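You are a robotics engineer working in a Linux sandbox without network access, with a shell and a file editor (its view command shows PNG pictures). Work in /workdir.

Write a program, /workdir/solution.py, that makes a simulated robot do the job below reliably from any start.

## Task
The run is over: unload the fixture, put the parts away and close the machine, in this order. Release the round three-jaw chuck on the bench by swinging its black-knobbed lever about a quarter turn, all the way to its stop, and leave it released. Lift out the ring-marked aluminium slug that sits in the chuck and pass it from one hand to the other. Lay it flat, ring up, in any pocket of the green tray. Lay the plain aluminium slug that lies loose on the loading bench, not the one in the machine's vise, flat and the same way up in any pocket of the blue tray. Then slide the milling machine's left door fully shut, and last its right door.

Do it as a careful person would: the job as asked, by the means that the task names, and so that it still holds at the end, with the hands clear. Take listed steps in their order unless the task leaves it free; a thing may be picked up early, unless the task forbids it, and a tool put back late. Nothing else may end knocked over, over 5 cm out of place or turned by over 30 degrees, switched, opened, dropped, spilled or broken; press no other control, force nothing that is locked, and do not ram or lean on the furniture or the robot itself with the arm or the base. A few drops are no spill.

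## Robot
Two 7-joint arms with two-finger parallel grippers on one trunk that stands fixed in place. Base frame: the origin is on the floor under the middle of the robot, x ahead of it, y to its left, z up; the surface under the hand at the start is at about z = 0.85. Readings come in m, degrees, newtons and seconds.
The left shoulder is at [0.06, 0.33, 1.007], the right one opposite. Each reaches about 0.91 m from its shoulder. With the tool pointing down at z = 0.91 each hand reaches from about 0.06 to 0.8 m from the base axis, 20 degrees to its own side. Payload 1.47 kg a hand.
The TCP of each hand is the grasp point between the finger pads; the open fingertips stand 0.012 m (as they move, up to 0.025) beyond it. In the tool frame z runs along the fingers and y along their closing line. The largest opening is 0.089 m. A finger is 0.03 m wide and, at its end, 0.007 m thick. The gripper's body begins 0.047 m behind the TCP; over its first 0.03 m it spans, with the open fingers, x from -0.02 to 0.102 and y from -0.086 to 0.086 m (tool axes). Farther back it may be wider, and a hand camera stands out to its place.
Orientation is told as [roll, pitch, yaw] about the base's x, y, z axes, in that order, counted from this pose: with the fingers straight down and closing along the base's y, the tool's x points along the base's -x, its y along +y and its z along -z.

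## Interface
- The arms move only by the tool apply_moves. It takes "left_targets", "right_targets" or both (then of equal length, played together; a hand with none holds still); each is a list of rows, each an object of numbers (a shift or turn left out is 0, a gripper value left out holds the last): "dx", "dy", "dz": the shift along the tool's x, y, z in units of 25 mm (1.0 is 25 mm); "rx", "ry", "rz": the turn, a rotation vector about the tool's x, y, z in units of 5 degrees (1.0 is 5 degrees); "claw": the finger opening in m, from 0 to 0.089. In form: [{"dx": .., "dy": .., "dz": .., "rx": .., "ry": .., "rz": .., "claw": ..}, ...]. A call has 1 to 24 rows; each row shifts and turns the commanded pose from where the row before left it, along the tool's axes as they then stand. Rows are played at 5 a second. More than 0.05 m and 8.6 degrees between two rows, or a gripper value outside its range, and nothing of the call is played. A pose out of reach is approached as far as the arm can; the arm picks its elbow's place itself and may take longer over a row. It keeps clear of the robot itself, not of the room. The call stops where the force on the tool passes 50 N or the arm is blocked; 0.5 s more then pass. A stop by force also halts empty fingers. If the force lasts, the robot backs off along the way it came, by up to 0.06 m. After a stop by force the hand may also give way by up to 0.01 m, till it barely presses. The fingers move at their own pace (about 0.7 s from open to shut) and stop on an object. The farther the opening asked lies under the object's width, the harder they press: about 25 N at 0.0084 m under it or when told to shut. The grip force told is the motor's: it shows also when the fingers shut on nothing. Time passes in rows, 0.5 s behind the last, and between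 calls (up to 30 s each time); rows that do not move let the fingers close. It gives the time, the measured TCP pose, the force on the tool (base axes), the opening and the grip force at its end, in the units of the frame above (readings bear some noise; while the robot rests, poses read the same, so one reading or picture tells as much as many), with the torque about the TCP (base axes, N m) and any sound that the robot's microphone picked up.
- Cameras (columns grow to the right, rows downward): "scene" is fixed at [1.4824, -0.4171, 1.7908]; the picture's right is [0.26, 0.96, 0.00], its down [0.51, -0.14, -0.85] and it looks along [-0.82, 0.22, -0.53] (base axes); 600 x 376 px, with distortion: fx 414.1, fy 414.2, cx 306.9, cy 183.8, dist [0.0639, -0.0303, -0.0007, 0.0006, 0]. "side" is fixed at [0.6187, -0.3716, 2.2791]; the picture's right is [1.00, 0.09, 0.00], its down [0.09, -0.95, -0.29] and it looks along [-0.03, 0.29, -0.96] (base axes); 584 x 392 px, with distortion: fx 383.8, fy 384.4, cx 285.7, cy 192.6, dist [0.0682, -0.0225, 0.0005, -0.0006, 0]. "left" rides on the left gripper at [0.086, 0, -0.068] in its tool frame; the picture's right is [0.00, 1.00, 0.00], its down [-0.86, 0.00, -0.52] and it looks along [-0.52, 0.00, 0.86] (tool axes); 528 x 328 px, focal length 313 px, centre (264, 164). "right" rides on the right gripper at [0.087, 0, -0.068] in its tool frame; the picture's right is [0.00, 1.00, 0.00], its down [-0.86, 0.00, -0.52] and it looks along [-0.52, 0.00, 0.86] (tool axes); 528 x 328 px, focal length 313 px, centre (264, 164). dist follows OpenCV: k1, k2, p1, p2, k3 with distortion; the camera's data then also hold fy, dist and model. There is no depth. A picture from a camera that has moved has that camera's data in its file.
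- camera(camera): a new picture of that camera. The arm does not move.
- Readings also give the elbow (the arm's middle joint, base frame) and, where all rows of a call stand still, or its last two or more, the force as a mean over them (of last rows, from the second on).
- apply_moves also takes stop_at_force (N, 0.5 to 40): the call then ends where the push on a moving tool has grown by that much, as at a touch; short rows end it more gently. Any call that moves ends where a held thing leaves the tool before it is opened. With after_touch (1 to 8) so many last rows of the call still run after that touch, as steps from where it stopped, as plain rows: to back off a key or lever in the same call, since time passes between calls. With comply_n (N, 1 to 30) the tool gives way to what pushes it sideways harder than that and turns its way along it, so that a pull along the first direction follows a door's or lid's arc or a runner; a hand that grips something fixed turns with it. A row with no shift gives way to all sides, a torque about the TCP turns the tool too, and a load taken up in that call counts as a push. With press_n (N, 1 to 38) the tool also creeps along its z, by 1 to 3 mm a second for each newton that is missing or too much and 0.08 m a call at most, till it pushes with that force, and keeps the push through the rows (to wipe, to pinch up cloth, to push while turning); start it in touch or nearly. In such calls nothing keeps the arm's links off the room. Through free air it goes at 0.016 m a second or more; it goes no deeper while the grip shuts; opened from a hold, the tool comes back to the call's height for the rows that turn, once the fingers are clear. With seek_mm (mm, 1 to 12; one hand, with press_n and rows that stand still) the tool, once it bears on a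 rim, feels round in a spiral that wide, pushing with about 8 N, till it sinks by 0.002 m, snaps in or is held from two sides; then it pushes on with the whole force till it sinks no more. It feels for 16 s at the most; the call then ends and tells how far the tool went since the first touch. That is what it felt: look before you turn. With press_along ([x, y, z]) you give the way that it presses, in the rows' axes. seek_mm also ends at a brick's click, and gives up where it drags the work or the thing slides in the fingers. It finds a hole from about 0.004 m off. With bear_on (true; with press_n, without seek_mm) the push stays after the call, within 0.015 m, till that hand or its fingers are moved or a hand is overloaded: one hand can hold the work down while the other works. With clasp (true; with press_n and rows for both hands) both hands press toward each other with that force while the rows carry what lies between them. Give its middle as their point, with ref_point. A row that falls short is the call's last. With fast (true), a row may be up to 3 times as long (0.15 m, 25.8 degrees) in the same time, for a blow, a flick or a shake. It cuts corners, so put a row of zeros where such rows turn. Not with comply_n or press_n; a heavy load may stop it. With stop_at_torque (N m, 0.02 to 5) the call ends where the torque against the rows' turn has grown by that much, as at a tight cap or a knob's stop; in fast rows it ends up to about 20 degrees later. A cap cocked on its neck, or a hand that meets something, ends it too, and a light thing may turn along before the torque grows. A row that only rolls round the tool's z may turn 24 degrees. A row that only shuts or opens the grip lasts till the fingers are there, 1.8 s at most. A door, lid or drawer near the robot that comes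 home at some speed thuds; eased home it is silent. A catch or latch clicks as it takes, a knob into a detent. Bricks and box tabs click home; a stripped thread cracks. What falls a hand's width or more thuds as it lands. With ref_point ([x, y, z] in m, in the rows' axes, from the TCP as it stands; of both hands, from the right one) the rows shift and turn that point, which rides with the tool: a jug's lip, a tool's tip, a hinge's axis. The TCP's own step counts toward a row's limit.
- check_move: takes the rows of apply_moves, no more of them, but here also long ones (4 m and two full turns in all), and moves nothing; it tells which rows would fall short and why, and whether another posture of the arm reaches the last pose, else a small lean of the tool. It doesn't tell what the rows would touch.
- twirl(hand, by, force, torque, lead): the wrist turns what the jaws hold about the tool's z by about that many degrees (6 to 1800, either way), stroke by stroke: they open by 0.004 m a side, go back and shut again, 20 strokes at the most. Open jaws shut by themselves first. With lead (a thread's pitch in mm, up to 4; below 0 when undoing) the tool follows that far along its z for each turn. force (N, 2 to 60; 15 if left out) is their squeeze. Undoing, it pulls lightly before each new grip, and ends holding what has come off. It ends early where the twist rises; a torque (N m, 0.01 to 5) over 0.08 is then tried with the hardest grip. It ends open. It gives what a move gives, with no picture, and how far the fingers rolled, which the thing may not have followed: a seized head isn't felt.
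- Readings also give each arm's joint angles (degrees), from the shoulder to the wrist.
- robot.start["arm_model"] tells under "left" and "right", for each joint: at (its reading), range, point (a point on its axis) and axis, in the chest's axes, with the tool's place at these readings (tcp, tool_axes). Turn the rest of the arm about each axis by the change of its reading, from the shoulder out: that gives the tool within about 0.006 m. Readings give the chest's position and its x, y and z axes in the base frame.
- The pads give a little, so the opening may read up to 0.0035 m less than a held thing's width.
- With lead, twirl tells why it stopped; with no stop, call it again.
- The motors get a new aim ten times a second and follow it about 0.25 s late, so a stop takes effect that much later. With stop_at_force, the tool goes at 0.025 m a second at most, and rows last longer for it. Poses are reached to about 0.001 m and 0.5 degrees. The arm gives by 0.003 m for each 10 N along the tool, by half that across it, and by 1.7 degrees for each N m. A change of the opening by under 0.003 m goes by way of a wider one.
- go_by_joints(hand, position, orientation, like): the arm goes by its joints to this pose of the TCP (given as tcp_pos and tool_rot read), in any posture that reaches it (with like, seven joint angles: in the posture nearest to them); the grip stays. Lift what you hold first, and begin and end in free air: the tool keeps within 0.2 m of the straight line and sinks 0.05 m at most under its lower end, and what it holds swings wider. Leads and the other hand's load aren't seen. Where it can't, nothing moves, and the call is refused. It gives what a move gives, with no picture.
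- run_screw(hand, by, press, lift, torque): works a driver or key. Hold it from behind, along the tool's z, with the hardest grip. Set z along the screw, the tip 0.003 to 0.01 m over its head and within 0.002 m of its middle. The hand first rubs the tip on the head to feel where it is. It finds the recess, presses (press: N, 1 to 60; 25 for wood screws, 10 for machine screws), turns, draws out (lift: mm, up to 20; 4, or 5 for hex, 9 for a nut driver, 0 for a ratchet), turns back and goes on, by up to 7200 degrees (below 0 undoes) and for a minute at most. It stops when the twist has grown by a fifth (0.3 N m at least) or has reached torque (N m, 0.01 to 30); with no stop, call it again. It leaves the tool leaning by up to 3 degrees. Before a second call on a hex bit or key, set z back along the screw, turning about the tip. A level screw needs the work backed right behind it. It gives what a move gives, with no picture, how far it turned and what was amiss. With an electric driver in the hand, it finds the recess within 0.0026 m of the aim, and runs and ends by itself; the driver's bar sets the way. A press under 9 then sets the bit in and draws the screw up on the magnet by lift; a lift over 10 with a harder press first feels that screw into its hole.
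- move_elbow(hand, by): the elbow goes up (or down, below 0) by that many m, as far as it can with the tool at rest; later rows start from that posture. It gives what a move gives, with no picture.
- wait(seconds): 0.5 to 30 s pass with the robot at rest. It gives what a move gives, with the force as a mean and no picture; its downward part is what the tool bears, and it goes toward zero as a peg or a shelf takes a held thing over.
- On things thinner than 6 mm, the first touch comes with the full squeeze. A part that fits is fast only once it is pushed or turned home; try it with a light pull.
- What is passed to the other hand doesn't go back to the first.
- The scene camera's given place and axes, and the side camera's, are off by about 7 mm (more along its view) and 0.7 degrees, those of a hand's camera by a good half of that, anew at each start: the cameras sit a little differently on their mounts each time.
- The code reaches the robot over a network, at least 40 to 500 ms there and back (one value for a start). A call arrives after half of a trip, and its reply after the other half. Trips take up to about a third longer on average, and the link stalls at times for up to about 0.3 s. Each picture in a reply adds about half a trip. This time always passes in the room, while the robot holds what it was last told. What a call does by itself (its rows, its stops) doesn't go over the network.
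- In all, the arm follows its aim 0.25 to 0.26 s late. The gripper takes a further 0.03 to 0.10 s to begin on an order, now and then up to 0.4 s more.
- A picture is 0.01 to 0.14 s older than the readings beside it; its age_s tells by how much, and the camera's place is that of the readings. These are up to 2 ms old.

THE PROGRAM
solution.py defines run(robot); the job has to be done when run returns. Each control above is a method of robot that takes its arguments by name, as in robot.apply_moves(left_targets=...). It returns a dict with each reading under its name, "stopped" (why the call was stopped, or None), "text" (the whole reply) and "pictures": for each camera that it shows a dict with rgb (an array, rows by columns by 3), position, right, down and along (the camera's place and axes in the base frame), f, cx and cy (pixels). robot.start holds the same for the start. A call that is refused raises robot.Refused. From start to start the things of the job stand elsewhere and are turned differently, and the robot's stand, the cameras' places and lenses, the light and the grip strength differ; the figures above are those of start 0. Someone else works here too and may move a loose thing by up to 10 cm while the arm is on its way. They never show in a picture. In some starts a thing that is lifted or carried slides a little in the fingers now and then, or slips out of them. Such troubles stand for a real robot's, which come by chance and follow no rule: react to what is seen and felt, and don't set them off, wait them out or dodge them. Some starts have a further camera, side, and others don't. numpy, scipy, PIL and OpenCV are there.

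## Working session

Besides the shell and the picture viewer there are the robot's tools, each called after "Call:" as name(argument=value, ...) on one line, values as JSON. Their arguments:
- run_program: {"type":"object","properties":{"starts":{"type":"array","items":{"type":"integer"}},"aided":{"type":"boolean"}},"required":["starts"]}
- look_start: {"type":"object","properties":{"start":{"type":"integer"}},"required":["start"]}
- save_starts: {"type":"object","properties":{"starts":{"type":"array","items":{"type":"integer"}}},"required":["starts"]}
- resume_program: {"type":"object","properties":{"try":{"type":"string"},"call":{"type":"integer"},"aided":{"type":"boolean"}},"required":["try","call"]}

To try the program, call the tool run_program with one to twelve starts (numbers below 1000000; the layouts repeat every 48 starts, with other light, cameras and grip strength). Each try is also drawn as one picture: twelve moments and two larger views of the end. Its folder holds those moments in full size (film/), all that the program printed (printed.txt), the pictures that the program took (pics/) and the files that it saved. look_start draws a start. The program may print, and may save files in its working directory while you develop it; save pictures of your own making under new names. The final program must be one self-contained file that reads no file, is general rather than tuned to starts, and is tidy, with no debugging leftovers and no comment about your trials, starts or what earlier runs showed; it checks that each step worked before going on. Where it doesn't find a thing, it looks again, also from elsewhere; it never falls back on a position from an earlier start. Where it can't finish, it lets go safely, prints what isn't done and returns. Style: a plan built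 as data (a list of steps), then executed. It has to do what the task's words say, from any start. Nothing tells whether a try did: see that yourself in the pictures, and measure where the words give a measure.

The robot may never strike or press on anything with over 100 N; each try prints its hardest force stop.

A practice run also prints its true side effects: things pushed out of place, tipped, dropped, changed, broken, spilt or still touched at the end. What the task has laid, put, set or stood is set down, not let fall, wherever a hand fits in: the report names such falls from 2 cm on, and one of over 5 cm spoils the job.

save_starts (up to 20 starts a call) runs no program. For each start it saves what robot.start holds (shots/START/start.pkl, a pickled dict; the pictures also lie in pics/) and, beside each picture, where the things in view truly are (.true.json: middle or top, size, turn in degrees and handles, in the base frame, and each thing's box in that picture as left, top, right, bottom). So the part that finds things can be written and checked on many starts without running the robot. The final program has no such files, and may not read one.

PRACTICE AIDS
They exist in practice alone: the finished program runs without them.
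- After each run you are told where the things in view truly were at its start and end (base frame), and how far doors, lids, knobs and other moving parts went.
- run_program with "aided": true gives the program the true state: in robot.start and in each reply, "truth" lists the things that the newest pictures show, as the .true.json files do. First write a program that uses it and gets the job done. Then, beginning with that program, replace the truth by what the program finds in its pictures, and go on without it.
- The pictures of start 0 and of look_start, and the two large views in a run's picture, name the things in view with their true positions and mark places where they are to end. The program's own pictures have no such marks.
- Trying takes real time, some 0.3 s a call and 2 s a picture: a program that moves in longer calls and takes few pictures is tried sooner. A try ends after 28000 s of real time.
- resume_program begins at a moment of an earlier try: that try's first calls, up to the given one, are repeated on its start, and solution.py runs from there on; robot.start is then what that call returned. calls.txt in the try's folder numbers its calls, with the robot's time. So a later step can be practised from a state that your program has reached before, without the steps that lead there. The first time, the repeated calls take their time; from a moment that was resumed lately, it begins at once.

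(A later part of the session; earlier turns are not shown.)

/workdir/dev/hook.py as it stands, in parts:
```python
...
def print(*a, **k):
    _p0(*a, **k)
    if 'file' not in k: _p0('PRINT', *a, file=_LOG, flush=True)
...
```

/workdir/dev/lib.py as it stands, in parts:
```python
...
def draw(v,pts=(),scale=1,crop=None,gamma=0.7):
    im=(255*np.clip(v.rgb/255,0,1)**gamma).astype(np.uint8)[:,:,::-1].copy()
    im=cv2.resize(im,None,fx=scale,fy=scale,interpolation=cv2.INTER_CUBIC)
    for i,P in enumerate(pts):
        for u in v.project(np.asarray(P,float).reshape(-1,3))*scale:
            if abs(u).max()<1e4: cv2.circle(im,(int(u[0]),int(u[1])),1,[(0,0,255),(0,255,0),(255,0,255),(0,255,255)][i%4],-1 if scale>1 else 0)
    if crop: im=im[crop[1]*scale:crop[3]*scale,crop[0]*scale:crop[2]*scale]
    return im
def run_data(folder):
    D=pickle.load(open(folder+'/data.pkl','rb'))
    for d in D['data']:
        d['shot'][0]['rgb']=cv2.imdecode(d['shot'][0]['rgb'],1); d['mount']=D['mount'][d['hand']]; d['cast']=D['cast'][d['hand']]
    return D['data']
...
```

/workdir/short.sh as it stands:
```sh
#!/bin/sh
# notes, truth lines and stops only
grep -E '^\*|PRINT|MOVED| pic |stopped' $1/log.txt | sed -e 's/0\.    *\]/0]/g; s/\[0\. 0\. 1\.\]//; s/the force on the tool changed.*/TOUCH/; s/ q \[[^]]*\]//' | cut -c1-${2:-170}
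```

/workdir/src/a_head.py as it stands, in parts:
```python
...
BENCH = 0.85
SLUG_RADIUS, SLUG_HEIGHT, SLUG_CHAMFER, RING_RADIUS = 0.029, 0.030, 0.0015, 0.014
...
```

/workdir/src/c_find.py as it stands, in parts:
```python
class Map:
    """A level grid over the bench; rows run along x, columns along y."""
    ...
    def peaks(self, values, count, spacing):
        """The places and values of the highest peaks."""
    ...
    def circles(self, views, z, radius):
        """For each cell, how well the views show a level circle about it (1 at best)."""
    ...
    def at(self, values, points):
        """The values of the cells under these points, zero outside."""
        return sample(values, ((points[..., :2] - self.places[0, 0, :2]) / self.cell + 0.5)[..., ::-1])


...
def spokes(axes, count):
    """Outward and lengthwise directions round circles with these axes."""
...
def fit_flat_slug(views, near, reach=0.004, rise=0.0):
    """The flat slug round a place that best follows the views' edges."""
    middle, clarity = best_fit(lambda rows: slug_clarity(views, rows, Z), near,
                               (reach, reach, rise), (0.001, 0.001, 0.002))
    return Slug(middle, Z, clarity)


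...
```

```bash
cd /workdir && ls runs | tail -20; ./short.sh runs/012_start3; echo ------; ./short.sh runs/012_start4
```

```text
007_start6
007_start7
007_start8
007_start9
008_start0
009_start0
010_start0
010_start1
011_start0
011_start1
012_start10
012_start11
012_start2
012_start3
012_start4
012_start5
012_start6
012_start7
012_start8
012_start9
2 pic 2 ring- [0.64, 0.36, 0.918] tilt 0 round [0.485, 0.417, 0.865] tilt 0
4 pic 3 ring- [0.64, 0.36, 0.918] tilt 0 round [0.485, 0.417, 0.865] tilt 0
* chuck [0.638 0.36  0] 0.604
* green ([ 0.3319 -0.3484  0] 131.250 (0.988 1.000))
* blue ([0.3643 0.1303 0] 115.750 (1.000 1.000))
* plain ([0.485  0.4166 0.865 ]  0.832) 0.385
6 pic 4 ring- [0.64, 0.36, 0.918] tilt 0 round [0.485, 0.417, 0.865] tilt 0
* chuck [0.64   0.3591 0] 0.778 jaw 0.065 knob [0.532  0.2955 0.903 ] 0.973
9 pic 5 ring- [0.64, 0.36, 0.918] tilt 0 round [0.485, 0.417, 0.865] tilt 0
* knob [0.532  0.2961 0.903 ] 0.959
13 release_chuck l t 34.6 [0.5809 0.4691 0.9149] F [-2.9, -2.3, 0.6] w 0.0279 stopped in row 12 (left hand): TOUCH
* swing 92.004 stopped in row 12 (left hand): TOUCH
16 pic 6 ring- [0.64, 0.36, 0.917] tilt 0 round [0.485, 0.417, 0.865] tilt 0
* knob ([0.5775 0.4688 0.903 ] 0.994)
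19 pic 7 ring- [0.64, 0.36, 0.917] tilt 0 round [0.485, 0.417, 0.865] tilt 0
* spot [ 0.68 -0.07  0.92] 0.022 5.000
24 pic 8 ring- [0.64, 0.36, 0.917] tilt 0 round [0.485, 0.417, 0.865] tilt 0
* located ring-marked ([0.6404 0.3604 0.918 ]  0.870) ring 0.949
27 pic 9 ring- [0.64, 0.36, 0.917] tilt 0 round [0.485, 0.417, 0.865] tilt 0
* between ([0.6414 0.3599 0.918 ]  0.889)
30 pic 10 ring- [0.639, 0.36, 0.962] tilt 0 round [0.485, 0.417, 0.865] tilt 0
* held ring-marked [0.6388 0.3603 0.9603] offset [-0.0069  0.      0.0139] 0.520 1.115
33 pic 11 ring- [0.679, -0.071, 0.919] tilt 30 round [0.485, 0.417, 0.865] tilt 0
* held ring-marked [ 0.6782 -0.0721  0.9185] offset [-0.007   0.      0.0135] 0.000 1.159
40 pic 12 ring- [0.678, -0.071, 0.919] tilt 30 round [0.485, 0.417, 0.865] tilt 0
* held ring-marked [ 0.6774 -0.0701  0.9174] offset [-0.      0.      0.0144] -100.000 1.110
42 feel<pass_slug r t 83.5 [ 0.6808 -0.0821  0.882 ] F [0.5, -0.7, -0.6] w 0.0577 stopped in row 10 (right hand): TOUCH
49 pic 13 ring- [0.673, -0.071, 0.865] tilt 0 round [0.485, 0.417, 0.865] tilt 0
* located ring-marked ([ 0.6736 -0.0715  0.865 ]  1.181) ring 0.934
52 pic 14 ring- [0.673, -0.071, 0.865] tilt 0 round [0.485, 0.417, 0.865] tilt 0
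* between ([ 0.6732 -0.0714  0.865 ]  0.840)
54 go<pick<lay<stow r t 106.1 [ 0.6719 -0.0714  0.9759] F [0.0, 0.5, -0.3] w 0.0001 stopped in row 5 (right hand): the held thing left the tool; the commanded pose is now
PRINT Trying again: the slug left the right hand.
57 pic 15 ring- [0.672, -0.072, 0.865] tilt 0 round [0.485, 0.417, 0.865] tilt 0
* located ring-marked ([ 0.672  -0.0726  0.865 ]  1.230) ring 0.934
60 pic 16 ring- [0.672, -0.072, 0.865] tilt 0 round [0.485, 0.417, 0.865] tilt 0
* between ([ 0.6726 -0.0719  0.865 ]  0.709)
63 pic 17 ring- [0.673, -0.072, 0.952] tilt 0 round [0.485, 0.417, 0.865] tilt 0
* held ring-marked [ 0.6726 -0.0725  0.9512] offset [0.0011 0.     0.0224] 0.000 0.905
66 pic 18 ring- [0.332, -0.324, 0.953] tilt 0 round [0.485, 0.417, 0.865] tilt 0
* held ring-marked [ 0.3316 -0.3242  0.9522] offset [0.001  0.     0.0226] 0.000 1.075
* green ([ 0.3329 -0.3482  0] 131.880 (1.000 1.000))
68 pic 19 ring- [0.361, -0.324, 0.892] tilt 0 round [0.485, 0.417, 0.865] tilt 0
* held ring-marked [ 0.3604 -0.3235  0.8916] offset [0.0006 0.     0.0269] 0.000 0.966
* green ([ 0.3259 -0.3422  0] 131.760 (0.973 1.000))
70 feel<lay<stow r t 130.2 [ 0.3528 -0.3171  0.9081] F [-0.3, -0.1, -2.8] w 0.0576 stopped in row 4 (right hand): TOUCH
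* depth [-0.0003  0.0002  0.0262]
73 pic 20 ring- [0.354, -0.316, 0.876] tilt 13 round [0.485, 0.417, 0.865] tilt 0
* stowed ring-marked ([ 0.3592 -0.3169  0.883 ]  0.803) ring 0.803 [0.0055 0.0005 0.013 ]
78 pic 21 ring- [0.354, -0.316, 0.876] tilt 13 round [0.485, 0.417, 0.865] tilt 0
* located plain ([0.4844 0.4169 0.865 ]  1.073) ring 0.227
81 pic 22 ring- [0.354, -0.316, 0.876] tilt 13 round [0.485, 0.417, 0.865] tilt 0
* between ([0.4851 0.4174 0.865 ]  0.991)
84 pic 23 ring- [0.354, -0.316, 0.876] tilt 13 round [0.484, 0.417, 0.953] tilt 0
* held plain [0.4833 0.4168 0.9525] offset [0.0004 0.     0.0224] 0.000 1.106
85 travel<lay<stow l t 154.3 [0.3374 0.2234 0.9752] F [0.2, -0.7, 0.8] w 0.0002 stopped (left hand): the held thing left the tool; the commanded pose is now the measured 
PRINT Trying again: the slug left the left hand.
88 pic 24 ring- [0.354, -0.316, 0.876] tilt 13 round [0.454, 0.311, 0.865] tilt 0
90 pic 25 ring- [0.354, -0.316, 0.876] tilt 13 round [0.454, 0.311, 0.865] tilt 0
* wide plain ([0.296  0.1875 0.865 ]  0.449)
PRINT Stopped: lost. Not done: lay the plain slug in the blue tray; find the door handles; shut the left door; shut the right door.
* cpu 9.955
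------
2 pic 2 ring- [0.64, 0.36, 0.918] tilt 0 round [0.411, 0.531, 0.865] tilt 0
4 pic 3 ring- [0.64, 0.36, 0.918] tilt 0 round [0.411, 0.531, 0.865] tilt 0
* chuck [0.632 0.356 0] 0.562
* green ([ 0.3504 -0.3031  0] 80.620 (0.982 1.000))
* blue ([0.3299 0.1655 0] 49.000 (0.987 1.000))
* plain ([0.4084 0.5301 0.865 ]  0.827) 0.404
6 pic 4 ring- [0.64, 0.36, 0.918] tilt 0 round [0.411, 0.531, 0.865] tilt 0
* chuck [0.639  0.3599 0] 0.723 jaw 1.587 knob [0.5314 0.2968 0.903 ] 1.000
9 pic 5 ring- [0.64, 0.36, 0.918] tilt 0 round [0.411, 0.531, 0.865] tilt 0
* knob [0.531  0.2959 0.903 ] 0.911
13 release_chuck l t 35.1 [0.5797 0.4716 0.9141] F [-2.3, -2.9, 0.1] w 0.028 stopped in row 12 (left hand): TOUCH
* swing 92.692 stopped in row 12 (left hand): TOUCH
16 pic 6 ring- [0.64, 0.36, 0.917] tilt 0 round [0.411, 0.531, 0.865] tilt 0
* knob ([0.577  0.4689 0.903 ] 0.989)
19 pic 7 ring- [0.64, 0.36, 0.917] tilt 0 round [0.411, 0.531, 0.865] tilt 0
* spot [ 0.68 -0.07  0.92] 0.021 5.000
24 pic 8 ring- [0.64, 0.36, 0.917] tilt 0 round [0.411, 0.531, 0.865] tilt 0
* located ring-marked ([0.6398 0.3593 0.918 ]  0.763) ring 0.913
27 pic 9 ring- [0.64, 0.36, 0.917] tilt 0 round [0.411, 0.531, 0.865] tilt 0
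* between ([0.6418 0.359  0.918 ]  0.788)
30 pic 10 ring- [0.641, 0.361, 0.963] tilt 0 round [0.411, 0.531, 0.865] tilt 0
* held ring-marked [0.6397 0.3606 0.9602] offset [-0.0061  0.      0.0161] 0.480 1.096
33 pic 11 ring- [0.681, -0.07, 0.918] tilt 30 round [0.411, 0.531, 0.865] tilt 0
* held ring-marked [ 0.6788 -0.0716  0.9172] offset [-0.0069  0.      0.0155] -0.480 0.824
40 pic 12 ring- [0.676, -0.069, 0.917] tilt 30 round [0.411, 0.531, 0.865] tilt 0
* held ring-marked [ 0.6759 -0.0683  0.9159] offset [0.0009 0.     0.0155] -99.520 0.915
42 feel<pass_slug r t 84.3 [ 0.6809 -0.0809  0.8815] F [-0.5, -0.8, 0.9] w 0.0575 stopped in row 11 (right hand): TOUCH
49 pic 13 ring- [0.679, -0.067, 0.865] tilt 0 round [0.411, 0.531, 0.865] tilt 0
* located ring-marked ([ 0.6798 -0.0667  0.865 ]  1.204) ring 0.981
52 pic 14 ring- [0.679, -0.067, 0.865] tilt 0 round [0.411, 0.531, 0.865] tilt 0
* between ([ 0.6796 -0.0665  0.865 ]  0.836)
54 go<pick<lay<stow r t 107.1 [ 0.6797 -0.0672  0.9738] F [0.8, 0.4, 0.5] w 0.0002 stopped in row 5 (right hand): the held thing left the tool; the commanded pose is now 
PRINT Trying again: the slug left the right hand.
57 pic 15 ring- [0.68, -0.065, 0.865] tilt 0 round [0.411, 0.531, 0.865] tilt 0
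* located ring-marked ([ 0.6796 -0.0652  0.865 ]  1.207) ring 0.975
60 pic 16 ring- [0.68, -0.065, 0.865] tilt 0 round [0.411, 0.531, 0.865] tilt 0
* between ([ 0.6802 -0.0641  0.865 ]  0.822)
63 pic 17 ring- [0.683, -0.064, 0.957] tilt 0 round [0.411, 0.531, 0.865] tilt 0
* held ring-marked [ 0.6819 -0.0645  0.9548] offset [0.0011 0.     0.0218] 0.000 0.959
66 pic 18 ring- [0.372, -0.244, 0.955] tilt 0 round [0.411, 0.531, 0.865] tilt 0
* held ring-marked [ 0.3719 -0.2438  0.9539] offset [0.0017 0.     0.0211] 0.520 0.763
* green ([ 0.3481 -0.3009  0] 80.870 (0.997 1.000))
68 pic 19 ring- [0.396, -0.234, 0.893] tilt 0 round [0.411, 0.531, 0.865] tilt 0
* held ring-marked [ 0.3949 -0.2344  0.8914] offset [0.0011 0.     0.0216] 0.000 0.930
* green ([ 0.3449 -0.3008  0] 80.630 (0.967 1.000))
70 feel<lay<stow r t 131.6 [ 0.3935 -0.2336  0.8904] F [0.8, 0.2, -2.1] w 0.0575 stopped in row 9 (right hand): TOUCH
* depth [0.0008 0.0004 0.0138]
73 pic 20 ring- [0.395, -0.233, 0.87] tilt 0 round [0.411, 0.531, 0.865] tilt 0
* stowed ring-marked ([ 0.3949 -0.2334  0.8703]  1.251) ring 0.962 [0.0011 0.0004 0.0003]
78 pic 21 ring- [0.395, -0.233, 0.87] tilt 0 round [0.411, 0.531, 0.865] tilt 0
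* located plain ([0.4109 0.5308 0.865 ]  0.987) ring 0.196
81 pic 22 ring- [0.395, -0.233, 0.87] tilt 0 round [0.411, 0.531, 0.865] tilt 0
* between ([0.4116 0.5308 0.865 ]  0.811)
84 pic 23 ring- [0.395, -0.233, 0.87] tilt 0 round [0.412, 0.534, 0.95] tilt 0
* held plain [0.411  0.533  0.9492] offset [0.0007 0.     0.0239] -0.520 0.939
86 pic 24 ring- [0.395, -0.233, 0.87] tilt 0 round [0.323, 0.254, 0.953] tilt 0
* held plain [0.3216 0.254  0.9512] offset [0.001 0.    0.024] -0.480 1.147
* blue ([0.33   0.1641 0] 48.630 (0.997 1.000))
88 pic 25 ring- [0.395, -0.233, 0.87] tilt 0 round [0.351, 0.243, 0.895] tilt 0
* held plain [0.3507 0.2434 0.895 ] offset [0.0007 0.     0.0239] -0.520 1.088
* blue ([0.323  0.1711 0] 48.880 (1.000 1.000))
90 feel<lay<stow l t 160.2 [0.3432 0.2516 0.9059] F [-0.2, 0.3, -2.4] w 0.0576 stopped in row 4 (left hand): TOUCH
* depth [0.0003 0.     0.027 ]
93 pic 26 ring- [0.395, -0.233, 0.87] tilt 0 round [0.347, 0.251, 0.877] tilt 14
* stowed plain ([0.3492 0.2493 0.8813]  0.838) ring 0.177 [ 0.0056 -0.0021  0.0113]
99 pic 27 ring- [0.395, -0.233, 0.87] tilt 0 round [0.347, 0.251, 0.877] tilt 14
102 pic 28 ring- [0.395, -0.233, 0.87] tilt 0 round [0.347, 0.251, 0.877] tilt 14
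104 pic 29 ring- [0.395, -0.233, 0.87] tilt 0 round [0.347, 0.251, 0.877] tilt 14
* handle [0.8738 0.3613 1.11  ] 0.572
108 pic 30 ring- [0.395, -0.233, 0.87] tilt 0 round [0.347, 0.251, 0.877] tilt 14
111 pic 31 ring- [0.395, -0.233, 0.87] tilt 0 round [0.347, 0.251, 0.877] tilt 14
113 pic 32 ring- [0.395, -0.233, 0.87] tilt 0 round [0.347, 0.251, 0.877] tilt 14
* handle [ 0.8744 -0.405   1.11  ] 0.780
* handle width 0.028 [-1.4  2.2 -0.3]
123 shut_door l t 243.7 [0.8685 0.0117 1.1104] F [-0.3, 3.4, -1.2] w 0.0346 stopped in row 21 (left hand): TOUCH
* door left [ 0.0039 -0.0004 -0.0014] stopped in row 21 (left hand): TOUCH
129 pic 33 ring- [0.395, -0.233, 0.87] tilt 0 round [0.347, 0.251, 0.877] tilt 14
* handle width 0.028 [ 0.3  2.1 -0.9]
141 shut_door r t 296.2 [ 0.8673 -0.0524  1.1136] F [-0.3, -3.0, 0.2] w 0.0347 stopped in row 24 (right hand): TOUCH
* door right [0.0023 0.0031 0.0019] stopped in row 24 (right hand): TOUCH
147 pic 34 ring- [0.395, -0.233, 0.87] tilt 0 round [0.347, 0.251, 0.877] tilt 14
PRINT The job is done.
* cpu 14.123
```

```bash
cd /workdir && ./short.sh runs/012_start6 | tail -n +20 | head -50; echo ------; ./short.sh runs/012_start7 | grep -v ' pic ' ; echo -----;  ./short.sh runs/012_start8 | tail -n +12
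```

```text
* between ([0.6406 0.36   0.918 ]  0.954)
30 pic 10 ring- [0.643, 0.359, 0.962] tilt 0 round [0.292, 0.281, 0.865] tilt 0
* held ring-marked [0.6425 0.3594 0.9616] offset [-0.005   0.      0.0131] 0.000 1.230
33 pic 11 ring- [0.682, -0.07, 0.92] tilt 30 round [0.292, 0.281, 0.865] tilt 0
* held ring-marked [ 0.6806 -0.0717  0.9211] offset [-0.0049  0.      0.013 ] 0.000 1.059
40 pic 12 ring- [0.681, -0.071, 0.92] tilt 30 round [0.292, 0.281, 0.865] tilt 0
* held ring-marked [ 0.6811 -0.0706  0.9184] offset [-0.004   0.      0.0146] -100.000 1.046
42 feel<pass_slug r t 79.0 [ 0.6835 -0.0823  0.8863] F [-0.7, 0.2, 0.2] w 0.0578 stopped in row 8 (right hand): TOUCH
49 pic 13 ring- [0.68, -0.078, 0.865] tilt 0 round [0.292, 0.281, 0.865] tilt 0
* located ring-marked ([ 0.6801 -0.0779  0.865 ]  1.200) ring 0.966
52 pic 14 ring- [0.68, -0.078, 0.865] tilt 0 round [0.292, 0.281, 0.865] tilt 0
* between ([ 0.68   -0.0779  0.865 ]  0.871)
55 pic 15 ring- [0.678, -0.079, 0.954] tilt 0 round [0.292, 0.281, 0.865] tilt 0
* held ring-marked [ 0.6773 -0.0787  0.9525] offset [-0.0018  0.      0.0224] 0.000 1.015
58 pic 16 ring- [0.382, -0.309, 0.954] tilt 0 round [0.292, 0.281, 0.865] tilt 0
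* held ring-marked [ 0.3811 -0.3094  0.9529] offset [-0.0019  0.      0.0225] 0.000 0.958
* green ([ 0.347  -0.3619  0] 67.500 (0.992 1.000))
60 pic 17 ring- [0.411, -0.31, 0.896] tilt 0 round [0.292, 0.281, 0.865] tilt 0
* held ring-marked [ 0.4107 -0.3096  0.8948] offset [-0.0012  0.      0.022 ] 0.520 0.856
* green ([ 0.3466 -0.3618  0] 67.380 (0.974 1.000))
62 feel<lay<stow r t 112.8 [ 0.4111 -0.3056  0.8912] F [-0.2, -0.9, -2.5] w 0.058 stopped in row 9 (right hand): TOUCH
* depth [0.0003 0.0021 0.0142]
65 pic 18 ring- [0.41, -0.306, 0.87] tilt 0 round [0.292, 0.281, 0.865] tilt 0
* stowed ring-marked ([ 0.4113 -0.3055  0.8708]  1.104) ring 0.809 [0.0018 0.0022 0.0008]
70 pic 19 ring- [0.41, -0.306, 0.87] tilt 0 round [0.292, 0.281, 0.865] tilt 0
* located plain ([0.2916 0.2805 0.865 ]  1.025) ring 0.174
73 pic 20 ring- [0.41, -0.306, 0.87] tilt 0 round [0.327, 0.36, 0.865] tilt 0
* between ([0.2908 0.2728 0.865 ]  0.146)
PRINT Trying again: the slug is no longer between the fingers.
76 pic 21 ring- [0.41, -0.306, 0.87] tilt 0 round [0.327, 0.36, 0.865] tilt 0
* located plain ([0.3262 0.3589 0.865 ]  0.679) ring 0.090
78 pic 22 ring- [0.41, -0.306, 0.87] tilt 0 round [0.327, 0.36, 0.865] tilt 0
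* located plain ([0.3269 0.3597 0.865 ]  1.001) ring 0.161
81 pic 23 ring- [0.41, -0.306, 0.87] tilt 0 round [0.327, 0.36, 0.865] tilt 0
* between ([0.327  0.3597 0.865 ]  0.866)
84 pic 24 ring- [0.41, -0.306, 0.87] tilt 0 round [0.329, 0.359, 0.949] tilt 0
* held plain [0.3292 0.3588 0.9485] offset [0.001  0.     0.0233] 0.480 0.906
86 pic 25 ring- [0.41, -0.306, 0.87] tilt 0 round [0.369, 0.1, 0.951] tilt 0
* held plain [0.3679 0.1006 0.9513] offset [0.0006 0.     0.0236] 0.000 0.895
* blue ([0.3522 0.0126 0] 35.130 (1.000 1.000))
88 pic 26 ring- [0.41, -0.306, 0.87] tilt 0 round [0.391, 0.086, 0.896] tilt 0
* held plain [0.3911 0.0867 0.8958] offset [0.0007 0.     0.0235] 0.000 0.783
* blue ([0.3485 0.0184 0] 35.500 (1.000 1.000))
90 feel<lay<stow l t 149.6 [0.3866 0.092  0.9055] F [0.7, 0.5, -1.8] w 0.0576 stopped in row 4 (left hand): TOUCH
* depth [ 0.0001 -0.0001  0.027 ]
93 pic 27 ring- [0.41, -0.306, 0.87] tilt 0 round [0.388, 0.09, 0.876] tilt 14
* stowed plain ([0.3921 0.0867 0.8795]  0.670) ring 0.163 [ 0.005  -0.005   0.0095]
99 pic 28 ring- [0.41, -0.306, 0.87] tilt 0 round [0.388, 0.09, 0.876] tilt 14
102 pic 29 ring- [0.41, -0.306, 0.87] tilt 0 round [0.388, 0.09, 0.876] tilt 14
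104 pic 30 ring- [0.41, -0.306, 0.87] tilt 0 round [0.388, 0.09, 0.876] tilt 14
------
* chuck [0.63  0.308 0] 0.586
* green ([ 0.3855 -0.2987  0] 88.870 (0.976 1.000))
* blue ([0.3219 0.0056 0] 174.120 (1.000 1.000))
* plain ([0.3463 0.2934 0.865 ]  0.625) 0.415
* chuck [0.6405 0.3099 0] 0.680 jaw 0.935 knob [0.5334 0.2465 0.903 ] 0.958
* knob [0.5323 0.247  0.903 ] 0.992
13 release_chuck l t 32.2 [0.5806 0.4197 0.9148] F [-3.6, -2.8, 0.4] w 0.028 stopped in row 11 (left hand): TOUCH
* swing 91.567 stopped in row 11 (left hand): TOUCH
* knob ([0.5777 0.4179 0.903 ] 0.992)
* spot [ 0.68 -0.1   0.92] 0.020 5.000
* located ring-marked ([0.6405 0.3101 0.918 ]  0.884) ring 0.956
* between ([0.6405 0.3104 0.918 ]  0.853)
* held ring-marked [0.6409 0.3102 0.9615] offset [-0.0059  0.      0.0127] 0.480 1.036
* held ring-marked [ 0.6791 -0.1007  0.9187] offset [-0.0066  0.      0.0139] 1.000 1.117
* held ring-marked [ 0.679  -0.0991  0.9191] offset [0.0004 0.     0.0135] -99.520 1.073
42 feel<pass_slug r t 76.6 [ 0.6827 -0.1113  0.8821] F [0.1, -0.7, -0.8] w 0.0578 stopped in row 9 (right hand): TOUCH
* located ring-marked ([ 0.6784 -0.1032  0.865 ]  1.174) ring 0.966
* between ([ 0.6778 -0.1029  0.865 ]  0.927)
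* held ring-marked [ 0.6797 -0.1035  0.9539] offset [0.0009 0.     0.0206] 1.000 0.992
* held ring-marked [ 0.3961 -0.2338  0.9541] offset [0.0005 0.     0.0209] 1.000 0.844
* green ([ 0.3886 -0.3024  0] 88.870 (0.998 1.000))
* held ring-marked [ 0.4276 -0.2289  0.8952] offset [0.0007 0.     0.0206] 1.000 0.876
* green ([ 0.388  -0.3026  0] 88.740 (0.963 1.000))
61 feel<lay<stow r t 105.5 [ 0.4261 -0.2299  0.89  ] F [-0.5, -0.1, -1.5] w 0.0579 stopped in row 8 (right hand): TOUCH
* depth [-0.0001 -0.0002  0.0144]
* stowed ring-marked ([ 0.4282 -0.2296  0.8703]  1.265) ring 0.771 [ 0.0012 -0.0001  0.0003]
* located plain ([0.351 0.293 0.865]  0.962) ring 0.298
71 go<pick<lay<stow l t 119.0 [0.3514 0.2938 0.8921] F [1.2, 0.6, 2.2] w 0.0887 stopped in row 3 (left hand): TOUCH
PRINT Trying again: the left hand did not arrive (stopped in row 3 (left hand): TOUCH
* located plain ([0.3414 0.2247 0.865 ]  1.118) ring 0.181
* located plain ([0.3412 0.2235 0.865 ]  0.956) ring 0.280
* between ([0.3405 0.2243 0.865 ]  0.798)
* held plain [0.3405 0.223  0.9524] offset [-0.001   0.      0.0226] 0.480 1.153
* held plain [0.3047 0.0652 0.9523] offset [-0.0009  0.      0.0225] 0.520 1.094
* blue ([0.3248 0.0042 0] 174.120 (1.000 1.000))
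* held plain [0.3283 0.0416 0.8953] offset [-0.001   0.      0.0224] 0.480 1.109
* blue ([0.3236 0.0037 0] 174.120 (1.000 1.000))
88 feel<lay<stow l t 139.3 [0.3279 0.04   0.8919] F [-1.1, 0.5, -2.4] w 0.058 stopped in row 9 (left hand): TOUCH
* depth [-0.0002 -0.0001  0.0145]
* stowed plain ([0.3275 0.0405 0.8688]  1.123) ring 0.142 [ 0.     -0.0004 -0.0012]
* handle [0.87  0.308 1.11 ] 0.446
* handle [ 0.8744 -0.4558  1.11  ] 0.723
* handle width 0.029 [-1.4  3.5 -0.5]
122 shut_door l t 218.8 [ 0.8645 -0.036   1.1121] F [0.8, 3.1, 0.0] w 0.0347 stopped in row 16 (left hand): TOUCH
* door left [0.0035 0.0034 0.0003] stopped in row 16 (left hand): TOUCH
* handle width 0.028 [-0.2  3.2 -0.6]
* door right [ 0.0024  0.0073 -0.0004] None
143 go<shut_door r t 271.9 [ 0.8546 -0.1015  1.1129] F [-0.3, -1.6, -0.2] w 0.0424 stopped in row 1 (right hand): TOUCH
PRINT Stopped: the right hand did not arrive (stopped in row 1 (right hand): TOUCH
* cpu 13.516
-----
* swing 91.998 stopped in row 12 (left hand): TOUCH
16 pic 6 ring- [0.64, 0.36, 0.917] tilt 0 round [0.313, 0.327, 0.865] tilt 0
* knob ([0.5779 0.4679 0.903 ] 0.994)
19 pic 7 ring- [0.64, 0.36, 0.917] tilt 0 round [0.313, 0.327, 0.865] tilt 0
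* spot [ 0.68 -0.07  0.92] 0.023 5.000
24 pic 8 ring- [0.64, 0.36, 0.917] tilt 0 round [0.313, 0.327, 0.865] tilt 0
* located ring-marked ([0.6406 0.3596 0.918 ]  0.750) ring 0.949
27 pic 9 ring- [0.64, 0.36, 0.917] tilt 0 round [0.313, 0.327, 0.865] tilt 0
* between ([0.6415 0.3596 0.918 ]  0.915)
30 pic 10 ring- [0.64, 0.36, 0.962] tilt 1 round [0.313, 0.327, 0.865] tilt 0
* held ring-marked [0.6395 0.3597 0.9604] offset [-0.0069  0.      0.014 ] 0.000 1.186
31 travel<hand_over<pass_slug l t 70.4 [ 0.6211 -0.0332  0.9751] F [0.2, 0.0, 0.4] w 0.0 stopped (left hand): the held thing left the tool; the commanded pose is now the 
PRINT Trying again: the slug left the left hand.
35 pic 11 ring- [0.699, 0.111, 0.865] tilt 0 round [0.313, 0.327, 0.865] tilt 0
* located ring-marked ([0.6967 0.1086 0.865 ]  0.634) ring 0.417
37 pic 12 ring- [0.699, 0.111, 0.865] tilt 0 round [0.313, 0.327, 0.865] tilt 0
* located ring-marked ([0.699  0.1107 0.865 ]  1.004) ring 0.833
39 go<pick<hand_over<pass_slug l t 84.7 [0.705  0.1075 0.8899] F [-0.7, -0.5, 2.7] w 0.0884 stopped in row 4 (left hand): TOUCH
PRINT Trying again: the left hand did not arrive (stopped in row 4 (left hand): TOUCH
43 pic 13 ring- [0.758, 0.038, 0.865] tilt 0 round [0.313, 0.327, 0.865] tilt 0
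* located ring-marked ([0.7588 0.0394 0.865 ]  0.856) ring 0.651
PRINT Trying again: the left hand cannot reach [0.76 0.04 0.98].
46 pic 14 ring- [0.758, 0.038, 0.865] tilt 0 round [0.313, 0.327, 0.865] tilt 0
* located ring-marked ([0.7579 0.0387 0.865 ]  0.858) ring 0.641
PRINT Trying again: the left hand cannot reach [0.76 0.04 0.98].
49 pic 15 ring- [0.758, 0.038, 0.865] tilt 0 round [0.313, 0.327, 0.865] tilt 0
* located ring-marked ([0.7579 0.0386 0.865 ]  0.852) ring 0.634
PRINT Trying again: the left hand cannot reach [0.76 0.04 0.98].
52 pic 16 ring- [0.758, 0.038, 0.865] tilt 0 round [0.313, 0.327, 0.865] tilt 0
* located ring-marked ([0.7579 0.0386 0.865 ]  0.853) ring 0.644
PRINT Trying again: the left hand cannot reach [0.76 0.04 0.98].
PRINT Stopped: the left hand cannot reach [0.76 0.04 0.98]. Not done: pass the ring-marked slug from hand to hand; lay the ring-marked slug in the green tray; lay the pla
* cpu 7.674
```

```bash
cd /workdir && cat tools.py | head -60; python - <<'E'
from dev.lib import *
D=run_data('runs/012_start3')
ims=[draw(V(D[i])) for i in (18,19,20,24,25)]
D=run_data('runs/012_start4')
ims+=[draw(V(D[i])) for i in (26,)]
cv2.imwrite('v/a.png',np.vstack([np.hstack(ims[i:i+2]) for i in (0,2,4)]))
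print(D[26]['truth'])
E
```

```text
import pickle, json, glob, numpy as np
def load(s):
    d=pickle.load(open(f'/workdir/shots/{s}/start.pkl','rb'))
    th={}
    for f in glob.glob(f'/workdir/shots/{s}/pics/*.true.json'):
        for t in json.load(open(f))['things']:
            th.setdefault(t['name'],t)
    return d,th
import cv2
def montage(files,out,cols=3,scale=1.0,labels=None):
    ims=[]
    for i,f in enumerate(files):
        im=cv2.imread(f) if isinstance(f,str) else f.copy()
        if scale!=1: im=cv2.resize(im,None,fx=scale,fy=scale,interpolation=cv2.INTER_CUBIC if scale>1 else cv2.INTER_AREA)
        lab=labels[i] if labels else (f.split('/')[-1][:-4] if isinstance(f,str) else str(i))
        cv2.putText(im,str(lab),(4,16),0,0.5,(0,255,255),1)
        ims.append(im)
    H=max(i.shape[0] for i in ims); W=max(i.shape[1] for i in ims)
    ims=[cv2.copyMakeBorder(i,0,H-i.shape[0],0,W-i.shape[1],0) for i in ims]
    while len(ims)%cols: ims.append(np.zeros_like(ims[0]))
    cv2.imwrite(out,np.vstack([np.hstack(ims[i:i+cols]) for i in range(0,len(ims),cols)]))
def pic(path):
    p=json.load(open(path[:-4]+'.json')); p={k:(np.array(v) if isinstance(v,list) else v) for k,v in p.items()}
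    p['rgb']=cv2.imread(path)[:,:,::-1].copy(); return p
def proj(p,X):
    d=np.asarray(X,float)-p['position']; z=d@p['along']
    return np.stack([p['cx']+p['f']*(d@p['right'])/z,p['cy']+p['f']*(d@p['down'])/z],-1)
def rectify(p,o,u,v,ur,vr,res=0.0005,grid=0.01,lab=2):
    us=np.arange(ur[0],ur[1],res); vs=np.arange(vr[0],vr[1],res)
    X=np.array(o)+us[None,:,None]*np.array(u)+vs[:,None,None]*np.array(v)
    m=(proj(p,X)-0.5).astype(np.float32)
    im=cv2.remap(p['rgb'],m[...,0],m[...,1],cv2.INTER_CUBIC)[:,:,::-1].copy()
    im=(255*(im/255.)**0.7).astype(np.uint8)
    if grid:
        ov=im.copy()
        for k in range(int(np.ceil(ur[0]/grid)),int(ur[1]/grid)+1):
            x=int((k*grid-ur[0])/res); cv2.line(ov,(x,0),(x,len(vs)),(0,255,0),1)
        for k in range(int(np.ceil(vr[0]/grid)),int(vr[1]/grid)+1):
            y=int((k*grid-vr[0])/res); cv2.line(ov,(0,y),(len(us),y),(0,255,0),1)
        im=cv2.addWeighted(im,0.75,ov,0.25,0)
        for k in range(int(np.ceil(ur[0]/grid)),int(ur[1]/grid)+1):
            if k%lab==0: cv2.putText(im,str(round(k*grid*1000)),(int((k*grid-ur[0])/res)-8,len(vs)-4),0,0.35,(0,255,255),1)
        for k in range(int(np.ceil(vr[0]/grid)),int(vr[1]/grid)+1):
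            if k%lab==0: cv2.putText(im,str(round(k*grid*1000)),(0,int((k*grid-vr[0])/res)+4),0,0.35,(0,255,255),1)
    return im
[{'name': 'chuck lever', 'centre': [0.582, 0.461, 0.896], 'handles': [[0.578, 0.468, 0.903]], 'moves': 'turns', 'axis': [0.0, 0.0, 1.0], 'pivot': [0.64, 0.36, 0.85], 'now': -0.0, 'shut_open': [0.0, 100.0]}, {'name': 'ring-marked aluminium slug', 'centre': [0.395, -0.233, 0.87], 'size': [0.058, 0.058, 0.03], 'yaw': -91.0, 'tilt': 0, 'foot_top_z': [0.855, 0.885]}, {'name': 'done tray', 'top': [0.349, -0.301, 0.855], 'size': [0.218, 0.145], 'yaw': 81.0}, {'name': 'round aluminium slug', 'centre': [0.347, 0.251, 0.877], 'size': [0.058, 0.058, 0.03], 'yaw': -70.0, 'tilt': 14, 'foot_top_z': [0.852, 0.901]}, {'name': 'raw tray', 'top': [0.332, 0.164, 0.855], 'size': [0.218, 0.145], 'yaw': 49.0}, {'name': 'left sliding door', 'centre': [0.969, 0.541, 1.372], 'handles': [[0.878, 0.363, 1.16]], 'moves': 'slides', 'axis': [0.0, 1.0, 0.0], 'now': 0.353, 'shut_open': [0.0, 0.353]}, {'name': 'right sliding door', 'centre': [0.969, -0.577, 1.372], 'handles': [[0.878, -0.404, 1.16]], 'moves': 'slides', 'axis': [0.0, -1.0, 0.0], 'now': 0.353, 'shut_open': [0.0, 0.353]}, {'name': 'blue parts tray', 'centre': [0.332, 0.164, 0.859], 'size': [0.226, 0.153, 0.018], 'yaw': 49.0, 'tilt': 0, 'foot_top_z': [0.85, 0.868]}, {'name': 'oilstone', 'centre': [0.555, 0.15, 0.862], 'size': [0.1, 0.025, 0.025], 'yaw': -15.0, 'tilt': 0, 'foot_top_z': [0.85, 0.875]}, {'name': 'right chuck jaw', 'centre': [0.614, 0.315, 0.911], 'moves': 'slides', 'axis': [0.5, 0.87, 0.0], 'now': -0.0, 'shut_open': [0.0, 0.01]}, {'name': 'left chuck jaw', 'centre': [0.614, 0.405, 0.911], 'moves': 'slides', 'axis': [0.5, -0.87, 0.0], 'now': -0.0, 'shut_open': [0.0, 0.01]}, {'name': 'green parts tray',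 'centre': [0.349, -0.301, 0.859], 'size': [0.226, 0.153, 0.018], 'yaw': 81.0, 'tilt': 0, 'foot_top_z': [0.85, 0.868]}, {'name': 'sponge', 'centre': [0.57, 0.04, 0.866], 'corners': [[0.617, 0.066, 0.853], [0.528, 0.074, 0.853], [0.523, 0.014, 0.853], [0.612, 0.006, 0.867]], 'top_z': 0.882}, {'name': 'ink pad', 'centre': [0.525, -0.36, 0.856], 'size': [0.09, 0.06, 0.013], 'yaw': -93.0, 'tilt': 0, 'foot_top_z': [0.85, 0.863]}, {'name': 'inspection stamp', 'centre': [0.525, -0.25, 0.885], 'size': [0.052, 0.028, 0.07], 'yaw': -85.0, 'tilt': 0, 'foot_top_z': [0.85, 0.92]}, {'name': 'rear chuck jaw', 'centre': [0.692, 0.36, 0.911], 'moves': 'slides', 'axis': [-1.0, 0.0, 0.0], 'now': -0.0, 'shut_open': [0.0, 0.01]}]
```

View /workdir/v/a.png

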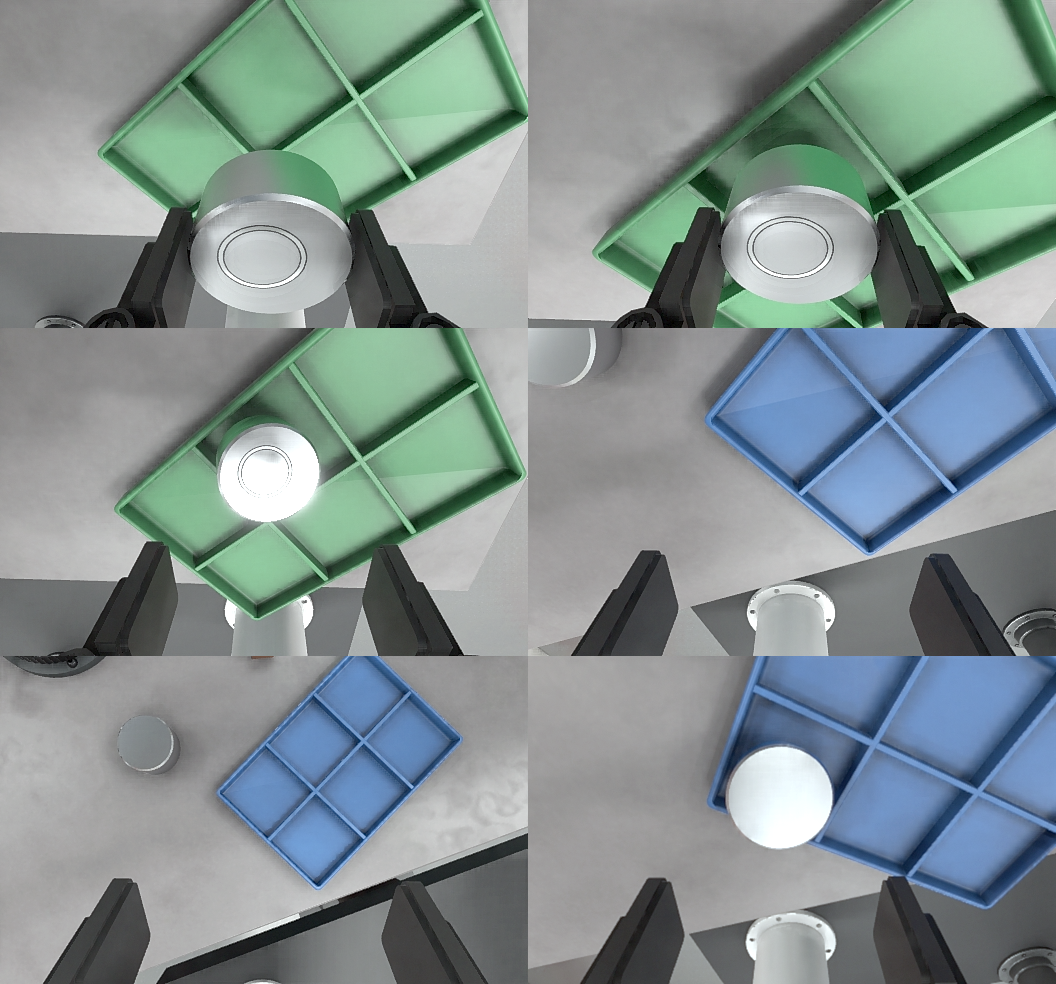

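```bash
cd /workdir && cat > dev/t4.py <<'E'
from dev.lib import *
D=run_data('runs/012_start3')
v=V(D[25]); true=np.array([0.454,0.311,0.865])
area=Map((0.337,0.223),(0.25,0.25))
c=area.circles([v],BENCH+SLUG_HEIGHT+0.002,SLUG_RADIUS-0.001)
print([(p[:2].round(3),round(float(s),2)) for p,s in area.peaks(c,8,0.02)], area.at(c,true[None]))
print(fit_flat_slug([v],true))
o,a=spokes(Z,60)
im=draw(v,[true+0.015*Z+0.0275*o,true-0.0135*Z+0.029*o],6,(100,40,200,135))
im2=draw(v,[],6,(100,40,200,135))
cv2.imwrite('v/a.png',np.hstack([im,im2]))
E
python -m dev.t4
```

```text
[(array([0.3 , 0.18]), 0.68), (array([0.36, 0.21]), 0.64), (array([0.4 , 0.15]), 0.6), (array([0.33, 0.12]), 0.58), (array([0.36, 0.06]), 0.56), (array([0.42, 0.09]), 0.52), (array([0.45, 0.31]), 0.46), (array([ 0.27, -0.  ]), 0.37)] [0.33]
Slug(middle=array([0.45, 0.31, 0.86]), axis=array([0., 0., 1.]), clarity=np.float64(0.6673240756359533))
```

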